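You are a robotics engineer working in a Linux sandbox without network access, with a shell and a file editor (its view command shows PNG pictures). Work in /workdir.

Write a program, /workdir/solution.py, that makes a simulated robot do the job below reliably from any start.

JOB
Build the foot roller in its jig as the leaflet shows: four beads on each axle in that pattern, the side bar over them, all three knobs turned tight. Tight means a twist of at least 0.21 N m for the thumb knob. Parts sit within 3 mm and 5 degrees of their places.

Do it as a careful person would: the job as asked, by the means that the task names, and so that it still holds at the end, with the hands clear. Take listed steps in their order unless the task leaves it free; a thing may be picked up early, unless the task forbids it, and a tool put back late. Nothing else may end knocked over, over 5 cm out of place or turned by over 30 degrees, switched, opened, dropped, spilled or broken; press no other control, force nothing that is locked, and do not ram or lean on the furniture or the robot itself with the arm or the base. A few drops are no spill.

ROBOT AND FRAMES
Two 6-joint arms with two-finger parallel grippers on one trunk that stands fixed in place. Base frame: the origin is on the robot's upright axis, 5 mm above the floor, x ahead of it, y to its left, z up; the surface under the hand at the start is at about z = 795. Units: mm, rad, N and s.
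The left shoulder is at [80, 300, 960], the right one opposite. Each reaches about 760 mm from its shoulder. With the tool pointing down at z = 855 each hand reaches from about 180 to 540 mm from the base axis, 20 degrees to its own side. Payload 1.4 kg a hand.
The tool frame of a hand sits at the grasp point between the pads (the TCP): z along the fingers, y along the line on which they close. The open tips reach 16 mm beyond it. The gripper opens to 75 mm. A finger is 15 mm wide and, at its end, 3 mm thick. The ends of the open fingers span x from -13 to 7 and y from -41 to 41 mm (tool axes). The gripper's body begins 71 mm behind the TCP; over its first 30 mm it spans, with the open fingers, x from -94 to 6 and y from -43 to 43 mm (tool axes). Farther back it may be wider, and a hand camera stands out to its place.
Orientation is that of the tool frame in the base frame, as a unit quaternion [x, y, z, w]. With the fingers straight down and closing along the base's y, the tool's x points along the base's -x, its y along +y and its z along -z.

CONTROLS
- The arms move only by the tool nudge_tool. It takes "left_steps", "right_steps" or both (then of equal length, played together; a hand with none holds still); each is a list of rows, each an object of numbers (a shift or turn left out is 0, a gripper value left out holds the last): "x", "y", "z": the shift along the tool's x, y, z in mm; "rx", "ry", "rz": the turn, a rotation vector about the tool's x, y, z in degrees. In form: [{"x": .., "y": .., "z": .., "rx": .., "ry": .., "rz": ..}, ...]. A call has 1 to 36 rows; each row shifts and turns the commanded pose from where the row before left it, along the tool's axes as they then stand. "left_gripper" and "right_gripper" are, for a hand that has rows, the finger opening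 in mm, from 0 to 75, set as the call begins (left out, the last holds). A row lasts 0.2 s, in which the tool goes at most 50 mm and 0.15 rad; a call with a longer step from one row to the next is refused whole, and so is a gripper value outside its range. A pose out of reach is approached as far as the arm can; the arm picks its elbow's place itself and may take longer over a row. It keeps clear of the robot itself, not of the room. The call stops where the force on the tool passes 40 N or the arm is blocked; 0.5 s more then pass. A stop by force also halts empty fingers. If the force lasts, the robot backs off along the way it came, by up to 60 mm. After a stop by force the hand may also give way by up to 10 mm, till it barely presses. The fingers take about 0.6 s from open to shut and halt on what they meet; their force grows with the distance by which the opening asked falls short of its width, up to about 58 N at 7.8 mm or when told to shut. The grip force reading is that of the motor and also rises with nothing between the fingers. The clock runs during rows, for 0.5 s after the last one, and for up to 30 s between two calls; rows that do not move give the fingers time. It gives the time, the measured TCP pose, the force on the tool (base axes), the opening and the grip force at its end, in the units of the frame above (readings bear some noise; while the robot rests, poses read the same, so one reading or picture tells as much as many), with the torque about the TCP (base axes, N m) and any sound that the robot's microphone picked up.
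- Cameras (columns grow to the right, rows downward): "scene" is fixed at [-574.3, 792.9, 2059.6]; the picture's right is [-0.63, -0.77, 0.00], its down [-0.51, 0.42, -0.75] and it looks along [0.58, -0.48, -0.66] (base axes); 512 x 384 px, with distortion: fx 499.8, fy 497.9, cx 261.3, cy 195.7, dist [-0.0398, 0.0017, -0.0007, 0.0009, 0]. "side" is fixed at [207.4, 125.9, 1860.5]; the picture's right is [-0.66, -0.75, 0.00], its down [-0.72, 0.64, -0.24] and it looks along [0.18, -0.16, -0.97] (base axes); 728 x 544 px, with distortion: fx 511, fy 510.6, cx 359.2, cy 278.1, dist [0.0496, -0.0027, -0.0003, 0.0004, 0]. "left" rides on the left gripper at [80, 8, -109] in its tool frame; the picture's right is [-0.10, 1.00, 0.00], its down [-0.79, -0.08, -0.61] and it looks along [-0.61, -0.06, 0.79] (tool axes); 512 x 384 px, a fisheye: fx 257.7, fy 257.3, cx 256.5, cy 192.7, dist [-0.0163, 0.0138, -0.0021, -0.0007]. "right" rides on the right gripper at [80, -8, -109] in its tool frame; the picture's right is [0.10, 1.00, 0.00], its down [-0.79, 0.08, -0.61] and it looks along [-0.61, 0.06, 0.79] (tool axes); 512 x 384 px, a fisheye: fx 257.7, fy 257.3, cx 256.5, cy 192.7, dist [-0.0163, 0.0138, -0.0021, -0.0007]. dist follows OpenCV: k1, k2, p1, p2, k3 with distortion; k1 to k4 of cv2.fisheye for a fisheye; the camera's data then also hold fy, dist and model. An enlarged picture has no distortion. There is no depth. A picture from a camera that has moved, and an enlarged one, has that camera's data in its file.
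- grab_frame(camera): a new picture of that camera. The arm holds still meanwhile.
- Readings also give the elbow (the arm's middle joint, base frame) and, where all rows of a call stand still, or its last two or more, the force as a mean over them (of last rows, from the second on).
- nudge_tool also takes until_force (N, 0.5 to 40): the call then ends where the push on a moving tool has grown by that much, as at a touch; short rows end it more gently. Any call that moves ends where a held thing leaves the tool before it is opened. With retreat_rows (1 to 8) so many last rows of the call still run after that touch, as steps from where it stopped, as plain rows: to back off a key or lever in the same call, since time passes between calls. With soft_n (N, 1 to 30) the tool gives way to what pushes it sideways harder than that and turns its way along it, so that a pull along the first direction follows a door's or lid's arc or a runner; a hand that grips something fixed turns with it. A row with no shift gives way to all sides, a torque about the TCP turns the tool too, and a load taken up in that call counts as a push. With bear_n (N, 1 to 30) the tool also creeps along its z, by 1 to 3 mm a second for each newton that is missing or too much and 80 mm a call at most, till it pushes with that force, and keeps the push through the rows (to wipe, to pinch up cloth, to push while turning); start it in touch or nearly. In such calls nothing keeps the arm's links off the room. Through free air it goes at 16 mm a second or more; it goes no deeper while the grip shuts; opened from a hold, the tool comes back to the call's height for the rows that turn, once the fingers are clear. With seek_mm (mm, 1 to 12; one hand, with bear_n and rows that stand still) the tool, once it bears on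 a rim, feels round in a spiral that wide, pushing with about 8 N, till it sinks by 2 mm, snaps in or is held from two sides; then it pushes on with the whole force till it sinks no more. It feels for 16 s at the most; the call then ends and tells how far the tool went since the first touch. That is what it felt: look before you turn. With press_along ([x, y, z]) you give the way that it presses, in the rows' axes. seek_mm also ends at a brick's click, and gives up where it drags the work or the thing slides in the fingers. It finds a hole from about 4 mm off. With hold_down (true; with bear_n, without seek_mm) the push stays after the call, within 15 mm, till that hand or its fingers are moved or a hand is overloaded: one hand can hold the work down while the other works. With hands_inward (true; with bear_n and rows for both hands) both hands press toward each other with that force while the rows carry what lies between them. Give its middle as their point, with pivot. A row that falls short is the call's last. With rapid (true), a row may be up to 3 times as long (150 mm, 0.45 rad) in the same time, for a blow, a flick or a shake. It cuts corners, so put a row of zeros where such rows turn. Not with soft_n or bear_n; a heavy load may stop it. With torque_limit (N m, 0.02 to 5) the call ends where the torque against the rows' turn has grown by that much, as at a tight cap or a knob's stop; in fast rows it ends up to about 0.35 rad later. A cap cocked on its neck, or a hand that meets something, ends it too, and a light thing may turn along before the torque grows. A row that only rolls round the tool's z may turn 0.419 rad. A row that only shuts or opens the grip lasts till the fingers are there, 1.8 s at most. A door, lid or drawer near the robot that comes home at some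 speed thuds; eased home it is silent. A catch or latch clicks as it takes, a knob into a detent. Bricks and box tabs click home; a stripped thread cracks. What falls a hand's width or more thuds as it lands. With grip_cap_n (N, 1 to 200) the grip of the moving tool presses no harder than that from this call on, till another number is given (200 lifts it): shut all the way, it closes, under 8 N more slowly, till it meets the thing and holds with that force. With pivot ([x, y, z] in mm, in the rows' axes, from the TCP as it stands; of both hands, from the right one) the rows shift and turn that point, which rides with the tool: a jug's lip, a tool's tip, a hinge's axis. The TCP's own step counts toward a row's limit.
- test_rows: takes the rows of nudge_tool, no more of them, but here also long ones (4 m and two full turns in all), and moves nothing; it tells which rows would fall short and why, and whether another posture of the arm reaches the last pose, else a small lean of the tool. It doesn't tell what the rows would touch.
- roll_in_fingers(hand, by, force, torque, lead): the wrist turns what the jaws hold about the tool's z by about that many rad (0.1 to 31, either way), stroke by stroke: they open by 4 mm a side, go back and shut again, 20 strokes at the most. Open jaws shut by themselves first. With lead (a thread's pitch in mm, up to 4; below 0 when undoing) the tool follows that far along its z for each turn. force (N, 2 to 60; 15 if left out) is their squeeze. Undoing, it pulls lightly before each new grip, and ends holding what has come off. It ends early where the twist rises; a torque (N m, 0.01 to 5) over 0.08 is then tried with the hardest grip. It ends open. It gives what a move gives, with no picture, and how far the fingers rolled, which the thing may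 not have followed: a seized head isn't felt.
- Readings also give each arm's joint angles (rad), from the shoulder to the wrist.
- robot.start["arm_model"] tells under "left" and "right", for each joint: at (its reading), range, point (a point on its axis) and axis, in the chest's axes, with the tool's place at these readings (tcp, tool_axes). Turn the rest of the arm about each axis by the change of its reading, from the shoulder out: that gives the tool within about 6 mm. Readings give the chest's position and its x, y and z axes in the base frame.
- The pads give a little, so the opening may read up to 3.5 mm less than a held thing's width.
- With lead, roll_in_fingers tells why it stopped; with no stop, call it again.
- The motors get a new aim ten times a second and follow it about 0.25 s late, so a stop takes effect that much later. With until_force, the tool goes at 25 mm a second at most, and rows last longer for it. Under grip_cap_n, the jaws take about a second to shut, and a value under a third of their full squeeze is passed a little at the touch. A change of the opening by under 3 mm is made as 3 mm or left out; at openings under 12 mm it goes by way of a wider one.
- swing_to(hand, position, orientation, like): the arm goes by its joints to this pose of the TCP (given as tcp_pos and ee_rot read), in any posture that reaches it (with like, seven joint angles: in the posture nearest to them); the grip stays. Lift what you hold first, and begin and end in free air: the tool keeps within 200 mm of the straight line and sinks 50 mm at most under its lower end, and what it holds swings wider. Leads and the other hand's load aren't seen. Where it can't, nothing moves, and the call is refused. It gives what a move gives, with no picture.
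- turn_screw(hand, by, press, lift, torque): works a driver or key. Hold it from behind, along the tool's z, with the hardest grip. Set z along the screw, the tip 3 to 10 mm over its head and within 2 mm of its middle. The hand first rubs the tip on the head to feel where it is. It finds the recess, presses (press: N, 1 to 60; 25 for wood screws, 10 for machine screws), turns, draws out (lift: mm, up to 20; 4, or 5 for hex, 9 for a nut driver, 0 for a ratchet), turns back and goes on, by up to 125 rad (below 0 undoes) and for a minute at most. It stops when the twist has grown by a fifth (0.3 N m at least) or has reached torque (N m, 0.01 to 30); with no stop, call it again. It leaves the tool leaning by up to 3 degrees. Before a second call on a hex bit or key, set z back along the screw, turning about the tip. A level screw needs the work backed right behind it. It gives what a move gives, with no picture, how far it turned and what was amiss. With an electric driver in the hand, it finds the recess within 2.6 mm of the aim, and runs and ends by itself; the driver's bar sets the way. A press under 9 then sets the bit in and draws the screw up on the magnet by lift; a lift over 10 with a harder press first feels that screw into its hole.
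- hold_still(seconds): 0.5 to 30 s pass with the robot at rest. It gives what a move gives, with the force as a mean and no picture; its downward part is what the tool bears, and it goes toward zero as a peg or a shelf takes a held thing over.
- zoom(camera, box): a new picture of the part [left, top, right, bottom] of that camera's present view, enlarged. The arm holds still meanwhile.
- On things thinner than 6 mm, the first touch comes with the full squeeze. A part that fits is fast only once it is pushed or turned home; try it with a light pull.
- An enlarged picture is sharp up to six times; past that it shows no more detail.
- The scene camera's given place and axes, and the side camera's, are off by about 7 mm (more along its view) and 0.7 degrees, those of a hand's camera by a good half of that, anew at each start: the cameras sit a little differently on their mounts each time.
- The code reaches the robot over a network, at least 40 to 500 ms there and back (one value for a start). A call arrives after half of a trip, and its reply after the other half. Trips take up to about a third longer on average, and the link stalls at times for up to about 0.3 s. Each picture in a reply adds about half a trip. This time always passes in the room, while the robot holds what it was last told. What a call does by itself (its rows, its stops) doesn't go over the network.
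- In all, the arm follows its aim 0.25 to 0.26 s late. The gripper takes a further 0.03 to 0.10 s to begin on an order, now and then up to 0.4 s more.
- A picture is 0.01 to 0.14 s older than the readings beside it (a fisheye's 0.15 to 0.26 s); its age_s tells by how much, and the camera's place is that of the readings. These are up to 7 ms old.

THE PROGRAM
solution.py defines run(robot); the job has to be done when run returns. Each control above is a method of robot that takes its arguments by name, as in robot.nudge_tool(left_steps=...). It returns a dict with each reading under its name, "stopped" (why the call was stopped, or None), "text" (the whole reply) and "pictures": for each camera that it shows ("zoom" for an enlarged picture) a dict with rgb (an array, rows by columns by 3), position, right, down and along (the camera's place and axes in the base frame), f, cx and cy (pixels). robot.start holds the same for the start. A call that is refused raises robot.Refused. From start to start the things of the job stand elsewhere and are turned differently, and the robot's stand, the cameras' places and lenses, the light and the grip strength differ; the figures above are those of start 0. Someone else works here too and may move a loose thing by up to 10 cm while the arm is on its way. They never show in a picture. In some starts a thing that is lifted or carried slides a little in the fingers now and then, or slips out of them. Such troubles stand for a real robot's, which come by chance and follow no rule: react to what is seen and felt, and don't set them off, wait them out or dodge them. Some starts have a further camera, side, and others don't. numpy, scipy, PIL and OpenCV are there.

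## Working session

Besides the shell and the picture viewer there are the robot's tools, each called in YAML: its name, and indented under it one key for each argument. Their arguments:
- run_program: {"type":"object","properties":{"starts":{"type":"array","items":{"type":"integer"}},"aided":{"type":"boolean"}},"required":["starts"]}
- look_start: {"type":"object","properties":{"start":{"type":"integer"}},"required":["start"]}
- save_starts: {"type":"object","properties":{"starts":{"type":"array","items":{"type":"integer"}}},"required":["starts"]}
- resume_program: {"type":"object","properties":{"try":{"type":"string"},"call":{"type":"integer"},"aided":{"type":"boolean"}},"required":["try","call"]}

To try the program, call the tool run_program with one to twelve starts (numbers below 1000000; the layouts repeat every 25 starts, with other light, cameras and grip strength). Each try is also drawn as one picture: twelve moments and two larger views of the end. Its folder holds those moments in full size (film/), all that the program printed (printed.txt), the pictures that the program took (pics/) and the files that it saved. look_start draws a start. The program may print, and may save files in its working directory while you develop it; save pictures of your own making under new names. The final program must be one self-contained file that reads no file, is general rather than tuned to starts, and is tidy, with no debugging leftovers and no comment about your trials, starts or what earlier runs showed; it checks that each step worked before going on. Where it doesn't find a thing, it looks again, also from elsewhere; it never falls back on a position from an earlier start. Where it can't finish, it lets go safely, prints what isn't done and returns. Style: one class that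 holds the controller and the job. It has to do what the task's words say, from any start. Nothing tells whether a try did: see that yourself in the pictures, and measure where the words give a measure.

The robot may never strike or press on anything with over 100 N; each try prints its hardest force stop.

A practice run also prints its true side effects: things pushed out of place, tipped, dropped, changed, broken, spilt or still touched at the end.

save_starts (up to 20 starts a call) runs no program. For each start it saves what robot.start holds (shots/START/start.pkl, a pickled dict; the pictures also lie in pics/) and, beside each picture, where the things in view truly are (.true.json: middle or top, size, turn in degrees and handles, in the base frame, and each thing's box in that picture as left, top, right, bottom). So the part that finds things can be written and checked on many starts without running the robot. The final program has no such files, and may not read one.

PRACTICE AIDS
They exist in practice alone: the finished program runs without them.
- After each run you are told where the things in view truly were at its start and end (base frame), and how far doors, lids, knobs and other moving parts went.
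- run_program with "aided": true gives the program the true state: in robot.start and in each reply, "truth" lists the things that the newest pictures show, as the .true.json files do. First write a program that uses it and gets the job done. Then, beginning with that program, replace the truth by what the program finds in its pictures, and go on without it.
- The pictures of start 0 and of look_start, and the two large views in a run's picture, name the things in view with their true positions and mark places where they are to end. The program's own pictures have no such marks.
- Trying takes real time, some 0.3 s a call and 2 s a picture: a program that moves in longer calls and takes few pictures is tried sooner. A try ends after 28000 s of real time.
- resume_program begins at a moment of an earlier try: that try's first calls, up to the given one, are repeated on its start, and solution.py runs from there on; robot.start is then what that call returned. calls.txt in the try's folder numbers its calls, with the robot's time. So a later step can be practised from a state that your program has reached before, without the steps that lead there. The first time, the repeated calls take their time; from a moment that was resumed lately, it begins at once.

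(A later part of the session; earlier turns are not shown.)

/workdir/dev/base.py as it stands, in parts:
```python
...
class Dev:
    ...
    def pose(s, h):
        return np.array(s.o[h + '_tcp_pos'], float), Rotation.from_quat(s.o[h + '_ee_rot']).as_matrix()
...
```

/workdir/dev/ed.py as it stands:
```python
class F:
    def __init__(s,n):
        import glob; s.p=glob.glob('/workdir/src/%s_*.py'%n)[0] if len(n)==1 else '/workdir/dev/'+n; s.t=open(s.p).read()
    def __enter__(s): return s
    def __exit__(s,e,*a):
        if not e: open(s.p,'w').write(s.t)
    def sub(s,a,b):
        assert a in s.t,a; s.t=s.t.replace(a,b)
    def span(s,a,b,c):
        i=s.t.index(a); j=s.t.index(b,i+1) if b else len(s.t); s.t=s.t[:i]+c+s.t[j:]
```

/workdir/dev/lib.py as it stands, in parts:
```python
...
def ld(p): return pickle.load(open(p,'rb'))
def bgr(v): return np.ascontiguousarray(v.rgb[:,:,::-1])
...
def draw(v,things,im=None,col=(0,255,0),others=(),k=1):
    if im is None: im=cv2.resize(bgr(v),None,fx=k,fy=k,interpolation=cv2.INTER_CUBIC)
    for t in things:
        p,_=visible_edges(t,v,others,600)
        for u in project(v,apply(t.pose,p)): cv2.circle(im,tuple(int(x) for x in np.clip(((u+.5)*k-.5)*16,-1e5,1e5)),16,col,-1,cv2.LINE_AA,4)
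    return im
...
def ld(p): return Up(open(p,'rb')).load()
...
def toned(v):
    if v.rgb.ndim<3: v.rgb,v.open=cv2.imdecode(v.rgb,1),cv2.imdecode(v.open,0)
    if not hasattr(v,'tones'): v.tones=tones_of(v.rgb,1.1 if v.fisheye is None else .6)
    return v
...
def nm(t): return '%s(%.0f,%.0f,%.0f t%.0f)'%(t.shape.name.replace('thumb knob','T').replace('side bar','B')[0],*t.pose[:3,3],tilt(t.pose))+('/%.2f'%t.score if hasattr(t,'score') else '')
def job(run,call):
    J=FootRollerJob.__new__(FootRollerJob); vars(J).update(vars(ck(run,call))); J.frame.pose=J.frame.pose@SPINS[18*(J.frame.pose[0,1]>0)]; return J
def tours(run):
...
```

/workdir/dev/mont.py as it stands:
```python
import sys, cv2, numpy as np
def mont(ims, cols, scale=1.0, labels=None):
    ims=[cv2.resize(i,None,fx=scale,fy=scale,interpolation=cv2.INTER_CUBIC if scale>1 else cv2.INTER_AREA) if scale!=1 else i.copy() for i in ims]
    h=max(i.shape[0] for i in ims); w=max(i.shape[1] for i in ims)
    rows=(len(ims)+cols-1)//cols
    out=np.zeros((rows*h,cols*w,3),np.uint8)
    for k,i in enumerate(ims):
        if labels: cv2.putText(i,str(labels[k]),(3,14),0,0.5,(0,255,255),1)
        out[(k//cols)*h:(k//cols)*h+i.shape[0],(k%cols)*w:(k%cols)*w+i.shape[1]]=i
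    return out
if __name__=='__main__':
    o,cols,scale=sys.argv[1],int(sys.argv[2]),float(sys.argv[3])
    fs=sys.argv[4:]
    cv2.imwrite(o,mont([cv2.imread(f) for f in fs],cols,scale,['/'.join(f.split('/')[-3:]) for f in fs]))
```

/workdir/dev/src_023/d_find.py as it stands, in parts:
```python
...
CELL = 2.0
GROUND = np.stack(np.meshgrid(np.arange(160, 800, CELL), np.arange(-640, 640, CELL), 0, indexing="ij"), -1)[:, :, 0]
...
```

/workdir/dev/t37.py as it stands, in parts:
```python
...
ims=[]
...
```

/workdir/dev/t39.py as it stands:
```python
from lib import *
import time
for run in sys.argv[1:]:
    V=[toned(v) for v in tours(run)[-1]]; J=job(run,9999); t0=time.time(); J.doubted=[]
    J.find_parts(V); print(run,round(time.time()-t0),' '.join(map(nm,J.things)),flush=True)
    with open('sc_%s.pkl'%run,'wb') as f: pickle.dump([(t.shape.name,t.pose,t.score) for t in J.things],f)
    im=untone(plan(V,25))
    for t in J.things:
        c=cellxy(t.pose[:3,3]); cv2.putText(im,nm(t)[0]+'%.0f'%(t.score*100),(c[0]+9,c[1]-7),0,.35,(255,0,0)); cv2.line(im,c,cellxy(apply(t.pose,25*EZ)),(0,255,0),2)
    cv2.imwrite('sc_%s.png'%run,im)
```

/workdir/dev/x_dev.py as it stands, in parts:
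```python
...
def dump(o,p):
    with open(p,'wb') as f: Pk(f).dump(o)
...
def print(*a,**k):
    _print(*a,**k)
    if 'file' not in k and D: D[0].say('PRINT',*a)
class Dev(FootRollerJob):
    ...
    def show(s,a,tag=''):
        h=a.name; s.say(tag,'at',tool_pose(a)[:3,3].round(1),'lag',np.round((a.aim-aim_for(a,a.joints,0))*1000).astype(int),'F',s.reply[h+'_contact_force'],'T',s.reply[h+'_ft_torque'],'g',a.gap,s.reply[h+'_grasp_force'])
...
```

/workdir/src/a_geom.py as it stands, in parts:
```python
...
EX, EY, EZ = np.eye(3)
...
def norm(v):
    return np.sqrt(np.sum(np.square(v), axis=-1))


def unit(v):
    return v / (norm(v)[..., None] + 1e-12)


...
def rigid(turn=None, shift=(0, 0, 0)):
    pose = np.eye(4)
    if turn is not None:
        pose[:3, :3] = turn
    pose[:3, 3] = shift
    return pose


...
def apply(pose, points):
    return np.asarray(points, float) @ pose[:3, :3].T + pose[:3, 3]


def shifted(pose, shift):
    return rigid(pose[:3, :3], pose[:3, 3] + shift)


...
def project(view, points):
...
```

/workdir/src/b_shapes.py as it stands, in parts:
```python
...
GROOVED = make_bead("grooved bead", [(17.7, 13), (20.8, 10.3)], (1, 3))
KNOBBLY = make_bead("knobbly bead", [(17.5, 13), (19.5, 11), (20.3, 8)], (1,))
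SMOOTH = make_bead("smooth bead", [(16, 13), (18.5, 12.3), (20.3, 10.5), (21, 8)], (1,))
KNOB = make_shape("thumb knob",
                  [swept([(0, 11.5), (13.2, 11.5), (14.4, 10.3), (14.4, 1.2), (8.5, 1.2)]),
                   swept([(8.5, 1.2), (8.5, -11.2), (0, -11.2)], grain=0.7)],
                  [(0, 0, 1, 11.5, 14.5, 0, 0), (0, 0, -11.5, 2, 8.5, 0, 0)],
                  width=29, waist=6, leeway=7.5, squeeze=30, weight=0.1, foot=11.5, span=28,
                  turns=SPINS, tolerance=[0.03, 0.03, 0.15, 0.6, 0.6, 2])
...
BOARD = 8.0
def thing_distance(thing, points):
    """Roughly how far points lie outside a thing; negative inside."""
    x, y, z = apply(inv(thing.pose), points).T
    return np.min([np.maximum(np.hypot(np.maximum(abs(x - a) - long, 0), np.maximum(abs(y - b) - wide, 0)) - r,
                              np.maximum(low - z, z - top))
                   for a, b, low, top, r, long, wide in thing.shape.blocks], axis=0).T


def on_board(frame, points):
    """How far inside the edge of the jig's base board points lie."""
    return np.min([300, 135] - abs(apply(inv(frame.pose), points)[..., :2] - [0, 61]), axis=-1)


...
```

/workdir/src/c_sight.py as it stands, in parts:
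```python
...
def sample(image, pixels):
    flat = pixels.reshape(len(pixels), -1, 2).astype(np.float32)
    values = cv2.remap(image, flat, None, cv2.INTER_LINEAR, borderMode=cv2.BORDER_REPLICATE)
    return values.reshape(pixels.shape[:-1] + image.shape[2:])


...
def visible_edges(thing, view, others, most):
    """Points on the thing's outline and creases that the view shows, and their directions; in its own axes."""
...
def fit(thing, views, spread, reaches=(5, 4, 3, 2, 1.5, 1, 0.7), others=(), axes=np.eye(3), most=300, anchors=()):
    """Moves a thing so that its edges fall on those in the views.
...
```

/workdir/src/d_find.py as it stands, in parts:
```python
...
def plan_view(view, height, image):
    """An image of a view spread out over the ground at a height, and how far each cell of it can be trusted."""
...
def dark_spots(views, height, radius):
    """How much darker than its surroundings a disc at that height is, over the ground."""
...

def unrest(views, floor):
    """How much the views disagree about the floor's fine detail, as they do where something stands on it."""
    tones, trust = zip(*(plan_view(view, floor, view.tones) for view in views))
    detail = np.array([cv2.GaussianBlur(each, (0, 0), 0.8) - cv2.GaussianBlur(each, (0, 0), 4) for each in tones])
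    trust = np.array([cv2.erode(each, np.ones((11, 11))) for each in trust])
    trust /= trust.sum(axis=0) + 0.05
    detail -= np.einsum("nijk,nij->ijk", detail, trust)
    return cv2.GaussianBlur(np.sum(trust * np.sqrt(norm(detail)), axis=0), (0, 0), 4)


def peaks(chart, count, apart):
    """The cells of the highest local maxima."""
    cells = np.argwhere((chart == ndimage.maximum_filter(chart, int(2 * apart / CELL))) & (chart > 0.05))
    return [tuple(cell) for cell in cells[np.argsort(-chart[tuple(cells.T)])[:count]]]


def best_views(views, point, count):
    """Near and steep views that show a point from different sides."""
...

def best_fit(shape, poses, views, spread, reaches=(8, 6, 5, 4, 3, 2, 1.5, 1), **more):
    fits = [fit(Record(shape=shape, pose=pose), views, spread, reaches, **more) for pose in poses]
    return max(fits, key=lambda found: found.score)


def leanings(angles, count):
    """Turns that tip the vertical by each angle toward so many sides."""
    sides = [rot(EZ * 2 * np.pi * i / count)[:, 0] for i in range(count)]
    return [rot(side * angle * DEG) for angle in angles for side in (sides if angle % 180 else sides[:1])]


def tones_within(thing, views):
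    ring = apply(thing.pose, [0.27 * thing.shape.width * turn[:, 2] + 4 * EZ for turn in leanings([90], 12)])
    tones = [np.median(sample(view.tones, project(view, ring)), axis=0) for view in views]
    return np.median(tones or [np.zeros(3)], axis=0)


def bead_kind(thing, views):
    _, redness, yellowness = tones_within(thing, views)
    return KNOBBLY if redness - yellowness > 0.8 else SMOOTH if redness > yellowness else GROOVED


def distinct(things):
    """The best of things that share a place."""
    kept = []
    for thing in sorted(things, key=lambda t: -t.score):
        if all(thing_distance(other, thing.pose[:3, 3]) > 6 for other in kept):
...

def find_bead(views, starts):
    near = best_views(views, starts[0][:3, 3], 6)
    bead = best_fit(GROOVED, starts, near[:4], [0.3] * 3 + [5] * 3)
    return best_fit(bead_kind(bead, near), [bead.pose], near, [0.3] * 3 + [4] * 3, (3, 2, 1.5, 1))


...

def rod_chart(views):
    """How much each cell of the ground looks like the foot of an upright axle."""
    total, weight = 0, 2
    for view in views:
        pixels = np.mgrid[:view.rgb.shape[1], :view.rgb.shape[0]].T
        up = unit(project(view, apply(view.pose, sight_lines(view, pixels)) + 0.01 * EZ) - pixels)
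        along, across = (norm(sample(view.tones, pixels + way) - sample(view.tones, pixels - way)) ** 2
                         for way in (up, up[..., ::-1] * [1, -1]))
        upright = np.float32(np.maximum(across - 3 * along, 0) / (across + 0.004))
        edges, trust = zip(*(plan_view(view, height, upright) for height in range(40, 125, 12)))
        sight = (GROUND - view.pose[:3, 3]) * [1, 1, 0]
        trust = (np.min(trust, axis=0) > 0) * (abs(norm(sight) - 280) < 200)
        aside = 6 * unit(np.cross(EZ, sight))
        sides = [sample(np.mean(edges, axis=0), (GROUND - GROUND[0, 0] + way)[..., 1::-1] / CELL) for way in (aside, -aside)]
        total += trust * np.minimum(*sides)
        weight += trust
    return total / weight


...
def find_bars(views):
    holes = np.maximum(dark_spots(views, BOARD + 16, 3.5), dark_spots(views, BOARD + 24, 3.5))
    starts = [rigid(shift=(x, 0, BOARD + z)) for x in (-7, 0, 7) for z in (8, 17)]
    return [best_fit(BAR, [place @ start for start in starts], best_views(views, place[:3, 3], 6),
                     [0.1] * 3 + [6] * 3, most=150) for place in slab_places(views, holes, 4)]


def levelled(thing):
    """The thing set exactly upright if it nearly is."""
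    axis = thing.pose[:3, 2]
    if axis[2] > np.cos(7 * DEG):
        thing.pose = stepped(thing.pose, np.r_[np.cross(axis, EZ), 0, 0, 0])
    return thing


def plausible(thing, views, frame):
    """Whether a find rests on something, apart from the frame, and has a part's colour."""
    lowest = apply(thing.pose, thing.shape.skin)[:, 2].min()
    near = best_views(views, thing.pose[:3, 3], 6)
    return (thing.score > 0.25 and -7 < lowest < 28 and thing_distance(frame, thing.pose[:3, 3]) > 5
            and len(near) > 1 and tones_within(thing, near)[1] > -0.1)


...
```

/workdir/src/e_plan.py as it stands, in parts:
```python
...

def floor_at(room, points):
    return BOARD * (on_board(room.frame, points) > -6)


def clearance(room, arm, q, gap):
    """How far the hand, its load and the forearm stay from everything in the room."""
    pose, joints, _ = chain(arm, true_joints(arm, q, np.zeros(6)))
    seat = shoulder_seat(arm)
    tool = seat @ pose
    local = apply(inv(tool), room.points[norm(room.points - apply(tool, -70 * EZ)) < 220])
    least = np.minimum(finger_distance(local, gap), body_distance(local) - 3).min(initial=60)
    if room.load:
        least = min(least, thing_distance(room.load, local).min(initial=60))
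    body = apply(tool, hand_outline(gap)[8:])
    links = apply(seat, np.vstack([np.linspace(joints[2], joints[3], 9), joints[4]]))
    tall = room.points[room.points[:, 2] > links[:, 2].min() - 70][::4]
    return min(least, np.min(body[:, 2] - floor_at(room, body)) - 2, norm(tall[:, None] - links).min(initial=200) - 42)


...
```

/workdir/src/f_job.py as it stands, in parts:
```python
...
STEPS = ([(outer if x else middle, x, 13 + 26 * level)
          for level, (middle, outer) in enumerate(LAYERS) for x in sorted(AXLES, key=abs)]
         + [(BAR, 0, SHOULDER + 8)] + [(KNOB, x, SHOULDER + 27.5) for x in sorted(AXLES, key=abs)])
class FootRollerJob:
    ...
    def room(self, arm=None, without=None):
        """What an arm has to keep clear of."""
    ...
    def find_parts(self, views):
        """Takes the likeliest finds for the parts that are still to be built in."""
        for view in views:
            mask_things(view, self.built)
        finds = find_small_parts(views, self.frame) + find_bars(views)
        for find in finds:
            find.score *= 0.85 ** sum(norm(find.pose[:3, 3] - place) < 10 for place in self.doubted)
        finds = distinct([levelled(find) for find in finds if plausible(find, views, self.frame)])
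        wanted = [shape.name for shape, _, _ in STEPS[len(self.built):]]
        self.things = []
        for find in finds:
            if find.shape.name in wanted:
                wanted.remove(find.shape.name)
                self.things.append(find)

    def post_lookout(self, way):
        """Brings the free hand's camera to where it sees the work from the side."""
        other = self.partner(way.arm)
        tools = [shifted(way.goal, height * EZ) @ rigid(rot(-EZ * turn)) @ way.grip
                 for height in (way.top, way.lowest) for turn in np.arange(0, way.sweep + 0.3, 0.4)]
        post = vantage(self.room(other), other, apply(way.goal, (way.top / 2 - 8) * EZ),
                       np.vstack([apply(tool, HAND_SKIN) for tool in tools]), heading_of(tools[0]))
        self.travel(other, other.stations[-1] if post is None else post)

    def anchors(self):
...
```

View /workdir/v/a.png

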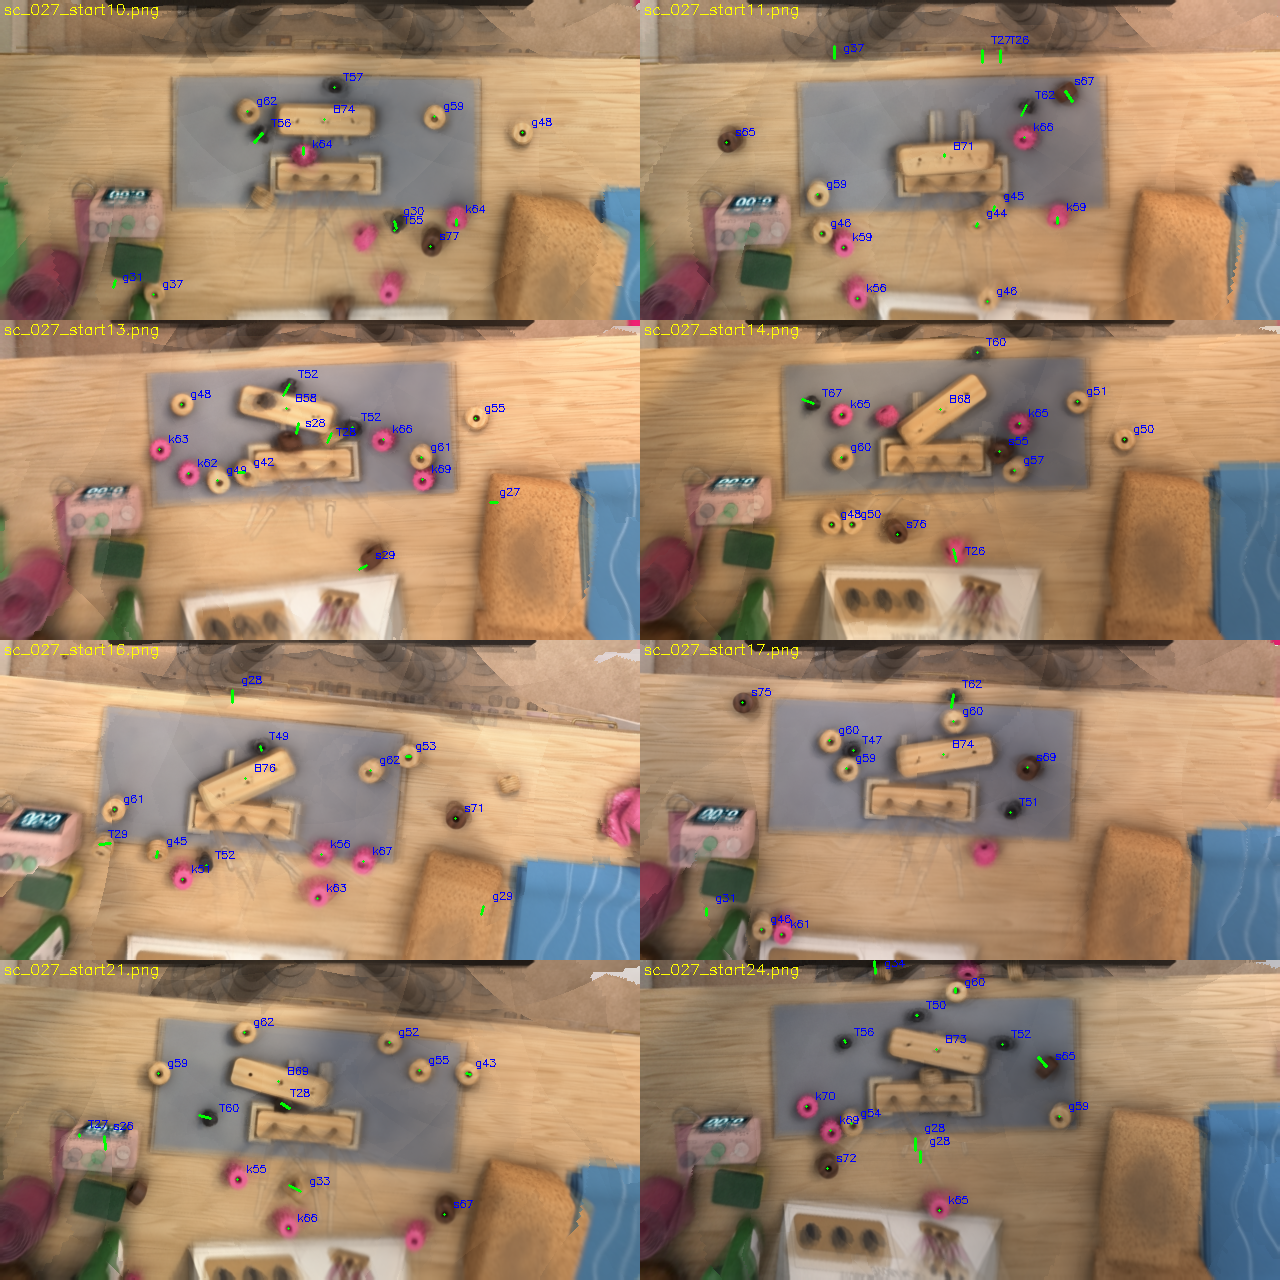

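```bash
cd /workdir/dev && export OMP_NUM_THREADS=1 && cat > t40.py <<'E'
from lib import *
C=[('023_start1',384,195,GROOVED),('027_start13',398,23,GROOVED),('027_start13',409,-63,SMOOTH),('027_start13',641,106,SMOOTH),('027_start10',550,-120,GROOVED),('027_start10',634,90,KNOBBLY),('027_start14',350,-146,KNOBBLY),('027_start14',620,-10,KNOBBLY),('027_start16',448,376,GROOVED),('027_start16',570,-430,GROOVED),('027_start17',584,50,KNOBBLY),('027_start21',624,-366,SMOOTH),('027_start21',616,-52,GROOVED),('027_start24',394,-60,GROOVED)]
if __name__=='__main__':
    out=[]; last=None; rows=[]
    for run,x,y,sh in C:
        if run!=last:
            V=[toned(v) for v in tours(run)[-1]]; J=job(run,9999); last=run
            floor=BOARD*(on_board(J.frame,GROUND)>0); U=unrest(V,floor)
            allowed = np.minimum(on_board(J.frame, GROUND), on_board(J.frame, GROUND - 140 * EX)) > -200
            allowed &= np.sum([plan_view(view, 20, view.open)[0] for view in V], axis=0) > 2
            P=np.array([GROUND[c] for c in peaks(U*allowed,100,20)])
        p=np.array([x,y,27.]); d=norm(P[:,:2]-p[:2]); print(run,x,y,sh.name,'peak rank',d.argmin(),'off',(P[d.argmin()]-p)[:2])
        N=best_views(V,p,6); out.append((run,p,sh.name,[Record(**{k:x for k,x in vars(v).items() if k in('rgb','open','pose','focal','centre','fisheye','hands')}) for v in best_views(V,p,10)],P[d.argmin()],J.frame.pose))
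        r=[]
        for v in N[:5]:
            u=project(v,p); s=v.focal[0]*45/norm(v.pose[:3,3]-p)
            r.append(cv2.warpAffine(bgr(v),np.array([[60/s,0,60-u[0]*60/s],[0,60/s,60-u[1]*60/s]]),(120,120),flags=cv2.INTER_CUBIC))
        rows.append(np.hstack(r))
    pickle.dump(out,open('lying.pkl','wb'))
    cv2.imwrite('../v/a.png',np.hstack([np.vstack(rows[:7]),np.vstack(rows[7:])]))
E
python3 t40.py
```

```text
023_start1 384 195 grooved bead peak rank 16 off [12.  9.]
027_start13 398 23 grooved bead peak rank 12 off [ 10. -11.]
027_start13 409 -63 smooth bead peak rank 21 off [19.  3.]
027_start13 641 106 smooth bead peak rank 29 off [  5. -22.]
027_start10 550 -120 grooved bead peak rank 11 off [-12.  30.]
027_start10 634 90 knobbly bead peak rank 12 off [30.  0.]
027_start14 350 -146 knobbly bead peak rank 6 off [24. 22.]
027_start14 620 -10 knobbly bead peak rank 12 off [34.  6.]
027_start16 448 376 grooved bead peak rank 36 off [ -4. -22.]
027_start16 570 -430 grooved bead peak rank 31 off [ -2. -18.]
027_start17 584 50 knobbly bead peak rank 6 off [34. -4.]
027_start21 624 -366 smooth bead peak rank 11 off [ 10. -32.]
027_start21 616 -52 grooved bead peak rank 30 off [16. 12.]
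027_start24 394 -60 grooved bead peak rank 6 off [ 0. 42.]
```

View /workdir/v/a.png

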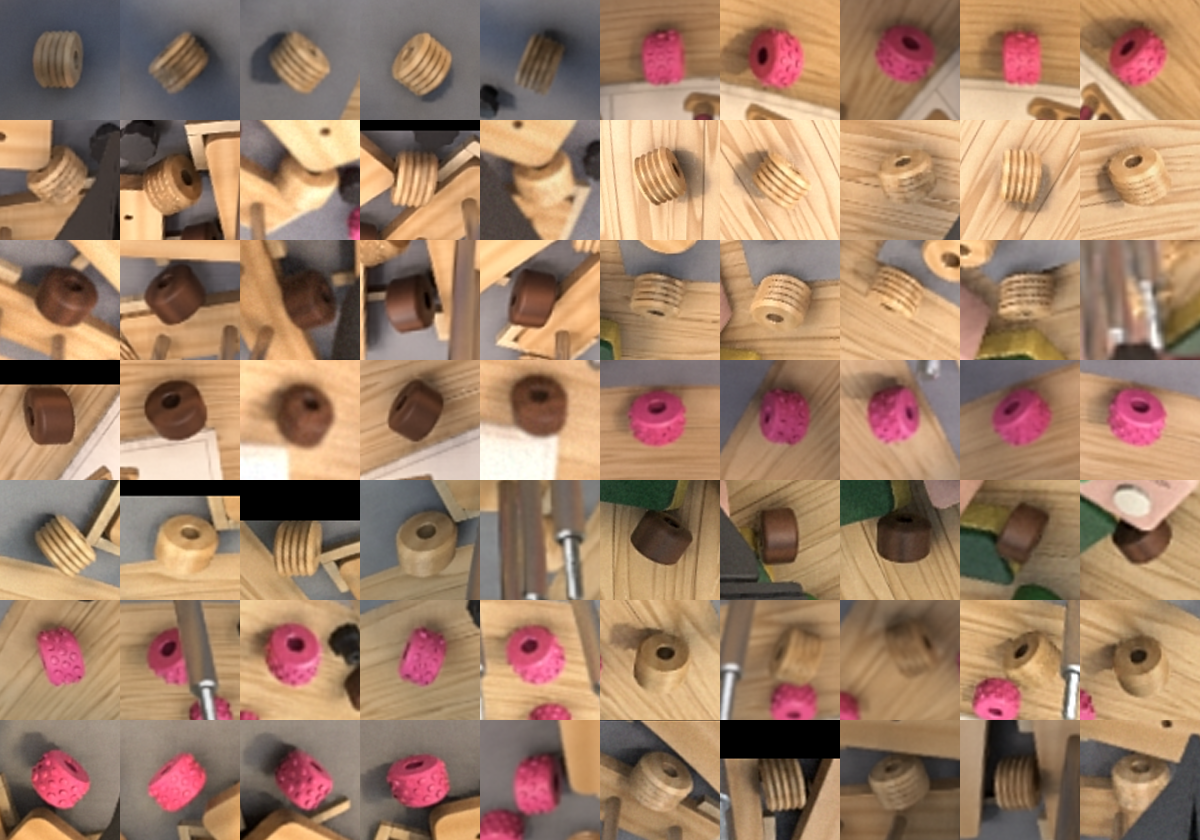

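```bash
cd /workdir/dev && export OMP_NUM_THREADS=1 && cat > t41.py <<'E'
from lib import *
from t40 import C
def unrest2(views, floor, mode):
    tones, trust = zip(*(plan_view(view, floor, view.tones) for view in views))
    detail = np.array([cv2.GaussianBlur(each, (0, 0), 0.8) - cv2.GaussianBlur(each, (0, 0), mode) for each in tones])
    trust = np.array([cv2.erode(each, np.ones((11, 11))) for each in trust])
    detail -= np.einsum("nijk,nij->ijk", detail, trust / (trust.sum(axis=0) + 0.05))
    total, weight = 0, 0.05
    for view, odd, sure in zip(views, np.sqrt(norm(detail)), trust):
        eye = view.pose[:3, 3]
        behind = (GROUND - GROUND[0, 0] + (GROUND - eye) * 20 / (eye[2] - 24))[..., 1::-1] / CELL
        total += sample(odd * sure, behind); weight += sample(sure, behind)
    return cv2.GaussianBlur(total / weight, (0, 0), 4)
last=None; ims=[]
for run,x,y,sh in C:
    if run!=last:
        V=[toned(v) for v in tours(run)[-1]]; J=job(run,9999); last=run
        floor=BOARD*(on_board(J.frame,GROUND)>0); U=[unrest2(V,floor,m) for m in (2,4,12)]
        U+=[u-0.7*cv2.GaussianBlur(u,(0,0),10) for u in U]
        allowed = np.minimum(on_board(J.frame, GROUND), on_board(J.frame, GROUND - 140 * EX)) > -200
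        allowed &= np.sum([plan_view(view, 20, view.open)[0] for view in V], axis=0) > 2
        PP=[np.array([GROUND[c] for c in peaks(u*allowed,100,12)]) for u in U]
        if len(ims)<6: ims+=[np.clip(U[i]*600,0,255).astype(np.uint8) for i in (1,2)]
    p=np.array([x,y,27.]); o=[]
    for P in PP: d=norm(P[:,:2]-p[:2]); o.append('%3d/%2.0f'%(d.argmin(),d.min()))
    print(run,x,y,sh.name[0],*o)
cv2.imwrite('../v/a.png',np.vstack([np.hstack(ims[i:i+2]) for i in (0,2,4)]))
E
python3 t41.py
```

```text
023_start1 384 195 g  17/19  21/16  16/14  13/16  12/17  12/15
027_start13 398 23 g  14/26  19/21  14/29  27/29  35/12  19/29
027_start13 409 -63 s  25/11  24/ 9  23/ 8  34/13  29/12  29/ 9
027_start13 641 106 s  32/19  34/19  32/18  39/19  40/19  27/19
027_start10 550 -120 g   9/35  22/16  18/14  16/35  28/16  17/22
027_start10 634 90 k  14/13   9/25   4/18  27/16  12/27   3/20
027_start14 350 -146 k   6/22   3/22   1/18  16/18  16/22   6/17
027_start14 620 -10 k  21/10  14/13   0/16  20/15  14/12   2/18
027_start16 448 376 g  48/22  46/22  51/22  49/22  45/22  53/22
027_start16 570 -430 g  42/18  50/17  45/22  44/16  42/17  42/20
027_start17 584 50 k   8/10   7/23   0/18  11/12  10/25   0/20
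027_start21 624 -366 s  33/15  11/33  68/72  40/16  39/15  17/29
027_start21 616 -52 g  25/ 3  26/ 2  22/ 8  29/ 3  31/ 2  19/ 8
027_start24 394 -60 g   7/26   8/35  17/ 4  15/26  38/24  20/ 3
```

View /workdir/v/a.png

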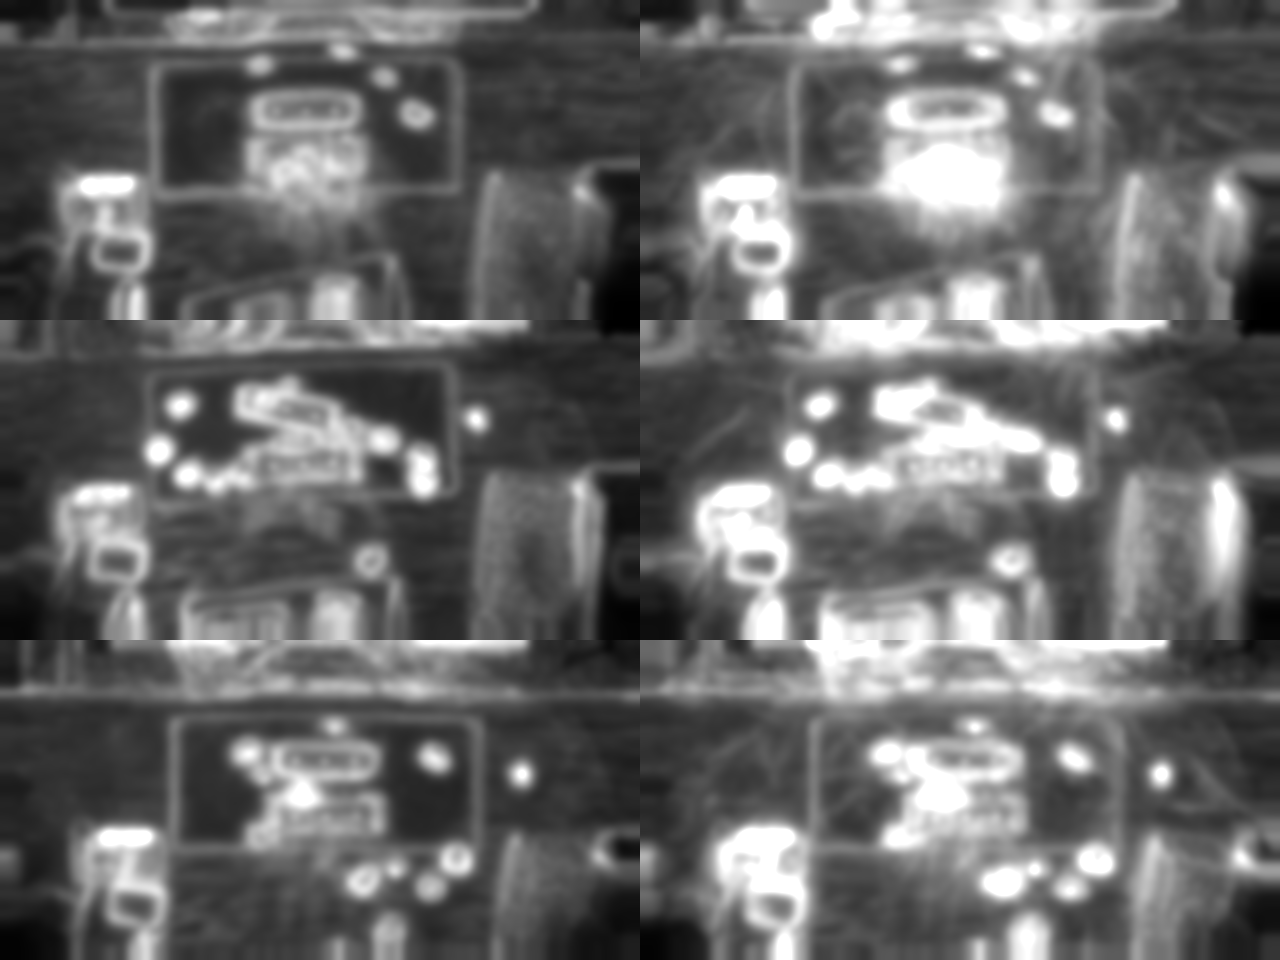

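```bash
cd /workdir/dev && export OMP_NUM_THREADS=1 && cat > t42.py <<'E'
from lib import *
import time
def comb(shape, poses, shifts, views, count=4,st=2,eps=0.01):
    scores, numbers = np.zeros((len(poses), len(shifts))), np.full((len(poses), 1), 10)
    for (i, pose), view in product(enumerate(poses), views):
        points, along = visible_edges(Record(shape=shape, pose=pose), view, (), 80)
        if len(points):
            pixels, onward = project(view, apply(pose, [points, points + along]))
            onward = unit(onward - pixels) * st * view.focal / norm((pose - view.pose)[:3, 3])
            grid = pixels + project(view, pose[:3, 3] + shifts[:, None]) - project(view, pose[:3, 3])
            stray, change = (norm(sample(view.tones, grid + way) - sample(view.tones, grid - way)) ** 2
                             for way in (onward, onward[:, ::-1] * [1, -1]))
            scores[i] += np.sum((change - stray) / (change + stray + eps), axis=1)
            numbers[i] += len(points)
    return [shifted(poses[i], shifts[scores[i].argmax()]) for i in np.argsort(-(scores / numbers).max(axis=1))[:count]], (scores/numbers).max()
def patch(radius,step=4):
    s=np.mgrid[-radius:radius+1:step,-radius:radius+1:step,0:1].reshape(3,-1).T
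    return s[norm(s)<=radius+1]
rows=[]
for run,p,name,V,hint,fr in ld('lying.pkl'):
    V=[toned(v) for v in V]; frame=Record(pose=fr); t0=time.time()
    foot=hint+BOARD*(on_board(frame,hint)>0)*EZ
    near=best_views(V,foot+20*EZ,6)
    starts = [rigid(turn, foot + (22 - 9 * turn[2, 2] ** 4) * EZ) for turn in leanings([0, 35, 75, 105], 7)]
    P,sc=comb(GROOVED,starts,patch(44),near[:5]); t1=time.time()
    b=best_fit(GROOVED,P,near[:4],[0.3]*3+[5]*3,(5,4,3,2,1.5,1)); b=best_fit(bead_kind(b, near), [b.pose], near, [0.3] * 3 + [4] * 3, (3, 2, 1.5, 1))
    print(run,p,name,'%.2f'%sc,[int(norm((x[:3,3]-p)[:2])) for x in P],nm(b),'%.2f %.2f'%(t1-t0,time.time()-t1))
    r=[]
    for v in near[:5]:
        u=(project(v,p)+.5)*3-.5; s=3*v.focal[0]*45/norm(v.pose[:3,3]-p)
        r.append(cv2.warpAffine(draw(v,[b],k=3),np.array([[60/s,0,60-u[0]*60/s],[0,60/s,60-u[1]*60/s]]),(120,120),flags=cv2.INTER_CUBIC))
    rows.append(np.hstack(r))
cv2.imwrite('../v/a.png',np.hstack([np.vstack(rows[:7]),np.vstack(rows[7:])]))
E
python3 t42.py
```

```text
023_start1 [384. 195.  27.] grooved bead 0.44 [1, 4, 4, 5] g(384,194,29 t90)/0.58 0.32 0.15
027_start13 [398.  23.  27.] grooved bead 0.33 [43, 6, 51, 43] s(400,-17,27 t48)/0.37 0.31 0.13
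027_start13 [409. -63.  27.] smooth bead 0.42 [5, 5, 5, 9] s(402,-64,28 t88)/0.50 0.28 0.14
027_start13 [641. 106.  27.] smooth bead 0.46 [7, 3, 7, 3] s(635,103,21 t88)/0.57 0.26 0.09
027_start10 [ 550. -120.   27.] grooved bead 0.33 [4, 2, 4, 4] g(552,-116,29 t90)/0.47 0.30 0.12
027_start10 [634.  90.  27.] knobbly bead 0.66 [2, 4, 4, 4] k(637,89,21 t93)/0.57 0.27 0.09
027_start14 [ 350. -146.   27.] knobbly bead 0.57 [2, 2, 2, 4] k(349,-148,30 t91)/0.53 0.33 0.13
027_start14 [620. -10.  27.] knobbly bead 0.59 [2, 2, 6, 6] k(625,-9,20 t89)/0.61 0.29 0.09
027_start16 [448. 376.  27.] grooved bead 0.31 [4, 4, 2, 4] g(447,379,21 t90)/0.48 0.35 0.16
027_start16 [ 570. -430.   27.] grooved bead 0.20 [2, 8, 6, 6] g(577,-436,14 t38)/0.37 0.30 0.11
027_start17 [584.  50.  27.] knobbly bead 0.61 [6, 2, 6, 2] k(589,49,21 t87)/0.63 0.30 0.12
027_start21 [ 624. -366.   27.] smooth bead 0.36 [2, 4, 4, 4] s(626,-366,20 t83)/0.43 0.32 0.14
027_start21 [616. -52.  27.] grooved bead 0.30 [14, 5, 11, 8] g(622,-43,21 t89)/0.42 0.28 0.09
027_start24 [394. -60.  27.] grooved bead 0.33 [2, 4, 2, 8] g(393,-60,28 t90)/0.56 0.34 0.15
```

View /workdir/v/a.png

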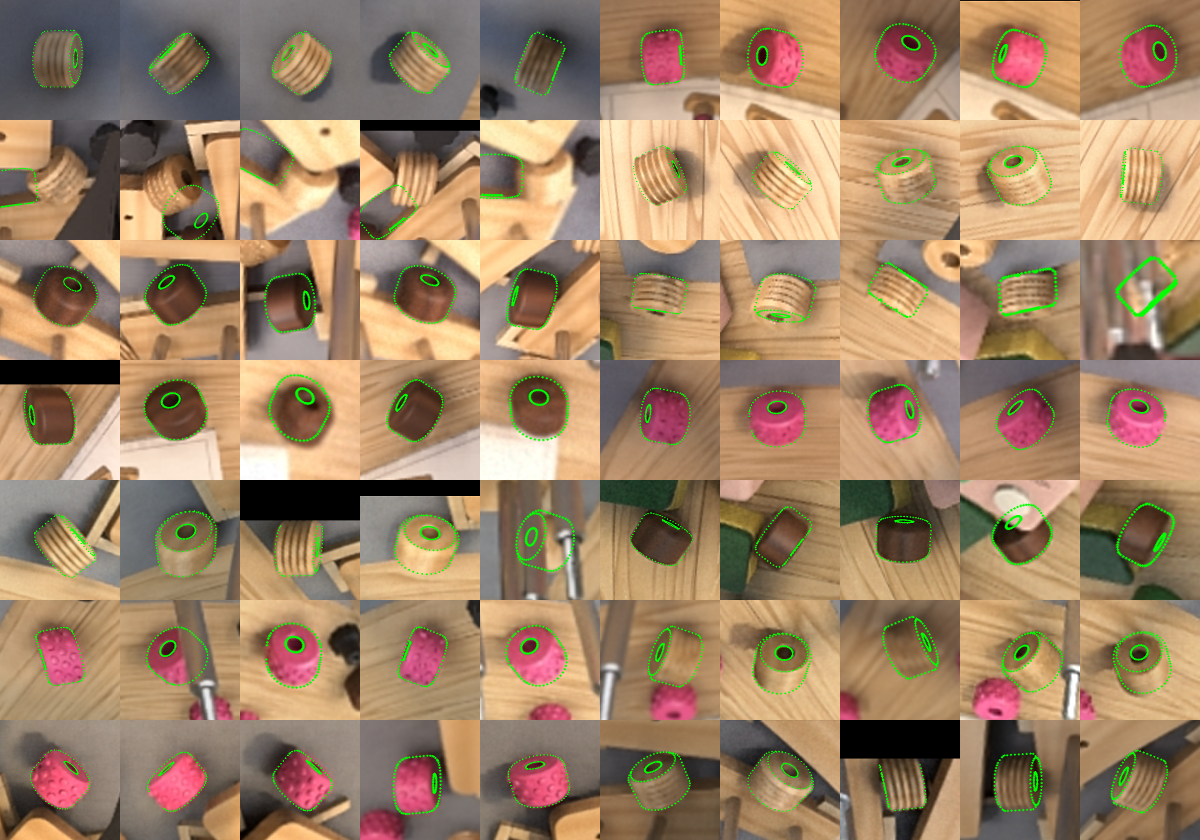

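```bash
cd /workdir/dev && export OMP_NUM_THREADS=1 && cat > e.py <<'E'
from ed import F
with F('c') as f:
    f.t+='''

def best_fit(shape, poses, views, spread, reaches=(8, 6, 5, 4, 3, 2, 1.5, 1), **more):
    fits = [fit(Record(shape=shape, pose=pose), views, spread, reaches, **more) for pose in poses]
    return max(fits, key=lambda found: found.score)


def level_shifts(reach):
    return np.mgrid[-reach:reach + 1:4, -reach:reach + 1:4, :1].reshape(3, -1).T


def comb(shape, poses, shifts, views):
    """Each pose under the shift at which the pictures best bear its outline out; the likeliest first."""
    scores, counts = np.zeros((len(poses), len(shifts))), np.full(len(poses), 10)
    for (i, pose), view in product(enumerate(poses), views):
        points, along = visible_edges(Record(shape=shape, pose=pose), view, (), 80)
        if len(points):
            pixels, onward = project(view, apply(pose, [points, points + along]))
            onward = unit(onward - pixels) * 2 * view.focal / norm((pose - view.pose)[:3, 3])
            grid = pixels + project(view, pose[:3, 3] + shifts[:, None]) - project(view, pose[:3, 3])
            stray, change = (norm(sample(view.tones, grid + way) - sample(view.tones, grid - way)) ** 2
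                             for way in (onward, onward[:, ::-1] * [1, -1]))
            scores[i] += np.sum((change - stray) / (change + stray + 0.01), axis=1)
            counts[i] += len(points)
    return [shifted(poses[i], shifts[scores[i].argmax()]) for i in np.argsort(-scores.max(axis=1) / counts)]
'''
with F('d') as f:
    f.span('def unrest(','def peaks(','')
    f.span('def best_fit(','def leanings(','')
    f.span('def find_bead(','def rod_chart(','''def lying_at(shape, foot, tilts, count):
    """Poses in which a small part, tipped by each of the angles, rests on a point."""
    return [rigid(turn, foot - np.min(shape.skin @ turn[2]) * EZ) for turn in leanings(tilts, count)]


def find_bead(views, starts, others=()):
    near = best_views(views, starts[0][:3, 3], 6)
    bead = best_fit(GROOVED, starts, near[:4], [0.3] * 3 + [5] * 3, others=others)
    return best_fit(bead_kind(bead, near), [bead.pose], near, [0.3] * 3 + [4] * 3, (3, 2, 1.5, 1), others=others)


def find_knob(views, starts, others=()):
    near = best_views(views, starts[0][:3, 3], 6)
    knobs = [best_fit(KNOB, [start], near, [0.5] * 3 + [6] * 3, others=others) for start in starts]
    return max(knobs, key=lambda knob: knob.score * (1 if knob.pose[2, 2] > 0.95 else 0.95))


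def searched_ground(views, frame):
    """The cells on and round the board that enough views show."""
    shown = np.sum([plan_view(view, 20, view.open)[0] for view in views], axis=0) > 2
    return shown & (on_board(frame, GROUND + 150 * frame.pose[:3, 1]) > -190)


def floor_at(frame, points):
    return BOARD * (on_board(frame, points) > -6)


def find_small_parts(views, frame):
    """Beads by their dark bores and knobs by their dark heads."""
    searched, heights, finds = searched_ground(views, frame), np.array([25, 30, 35]), []
    bores = np.array([dark_spots(views, height, 6.6) for height in heights])
    for cell in peaks(bores.max(axis=0) * searched, 30, 12):
        bore = GROUND[cell] + heights[bores[(..., *cell)].argmax()] * EZ
        finds.append(find_bead(views, [rigid(turn, bore - 12 * turn[:, 2]) for turn in leanings([0, 23], 6)]))
    for cell in peaks(np.maximum(dark_spots(views, 12, 14), dark_spots(views, 23, 14)) * searched, 14, 12):
        foot = GROUND[cell] + floor_at(frame, GROUND[cell]) * EZ
        finds.append(find_knob(views, lying_at(KNOB, foot, [0, 65, 100, 180], 6)))
    return finds


def find_strays(views, frame, known, shape):
    """Beads or knobs in any attitude, wherever the known things leave room or on top of them."""
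    finder, tilts = (find_knob, [0, 30, 65, 100, 140, 180]) if shape is KNOB else (find_bead, [0, 35, 75, 105])
    searched, finds = searched_ground(views, frame), []
    for i, j in product(range(0, GROUND.shape[0], 32), range(0, GROUND.shape[1], 32)):
        tile = np.s_[i:i + 32:2, j:j + 32:2]
        feet = GROUND[tile][searched[tile]]
        feet[:, 2] = floor_at(frame, feet)
        for lift in (16, np.inf):
            feet[np.min([thing_distance(thing, feet + 12 * EZ) for thing in known], axis=0) < 8, 2] += lift
        feet = feet[feet[:, 2] < np.inf]
        if len(feet) > 10:
            middle = feet.mean(axis=0)
            starts = comb(shape, lying_at(shape, middle, tilts, 7), feet - middle, best_views(views, middle + 20 * EZ, 5))
            finds.append(finder(views, starts[:4], known))
    return finds


''')
with F('e') as f:
    f.span('def floor_at(','def clearance(','')
    f.sub('floor_at(room,','floor_at(room.frame,')
with F('f') as f:
    f.span('        finds = find_small_parts(views, self.frame)','    def post_lookout','''        finds = find_small_parts(views, self.frame) + find_bars(views)
        missing = self.sort_out(finds, views, 0.45)
        for shape, kinds in ((GROOVED, (GROOVED, KNOBBLY, SMOOTH)), (KNOB, (KNOB,))):
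            if any(kind.name in missing for kind in kinds):
                finds += find_strays(views, self.frame, self.things + self.built + [self.frame], shape)
        self.sort_out(finds, views, 0.25)

    def sort_out(self, finds, views, least):
        """Keeps as many finds of each kind as are needed, of those that score enough; names what is missing."""
        finds = [Record(shape=find.shape, pose=find.pose,
                        score=find.score * 0.85 ** sum(norm(find.pose[:3, 3] - place) < 10 for place in self.doubted))
                 for find in finds]
        missing, self.things = [shape.name for shape, _, _ in STEPS[len(self.built):]], []
        for find in distinct([find for find in finds if find.score > least and plausible(find, views, self.frame)]):
            if find.shape.name in missing:
                missing.remove(find.shape.name)
                self.things.append(levelled(find))
        return missing

''')
with F('d') as f:
    f.sub('return (thing.score > 0.25 and -7','return (-7')
E
python3 e.py; (python3 t39.py 027_start10 027_start11 027_start13 027_start14 023_start1 > o1.txt &  python3 t39.py 027_start16 027_start17 027_start21 027_start24 023_start23 > o2.txt; wait); cat o1.txt o2.txt
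```

```text
Still running in the background as job /tmp/bash_jobs.1000/5805ac98dbb4 (pid 6761).
```

```bash
cd /workdir/dev && cat /tmp/bash_jobs.1000/5805ac98dbb4/stderr | tail; cut -c1-18 o1.txt o2.txt; grep 023_ o1.txt o2.txt; python3 -c "
import cv2,numpy as np
I=[cv2.imread('sc_027_start%d.png'%s) for s in (10,11,13,14,16,17,21,24)]
cv2.imwrite('../v/a.png',np.vstack([np.hstack(I[i:i+2]) for i in (0,2,4,6)]))"
```

```text
027_start10 83 s(6
027_start11 145 B(
027_start13 155 k(
027_start14 157 s(
023_start1 81 g(38
027_start16 142 B(
027_start17 82 s(2
027_start21 141 B(
027_start24 84 B(3
023_start23 19 T(5
o1.txt:023_start1 81 g(384,194,29 t90)/0.58 T(314,129,19 t13)/0.55 B(380,-29,24 t0)/0.52 T(266,43,12 t68)/0.50 T(289,-121,19 t0)/0.48
o2.txt:023_start23 19 T(526,3,20 t177)/0.53
```

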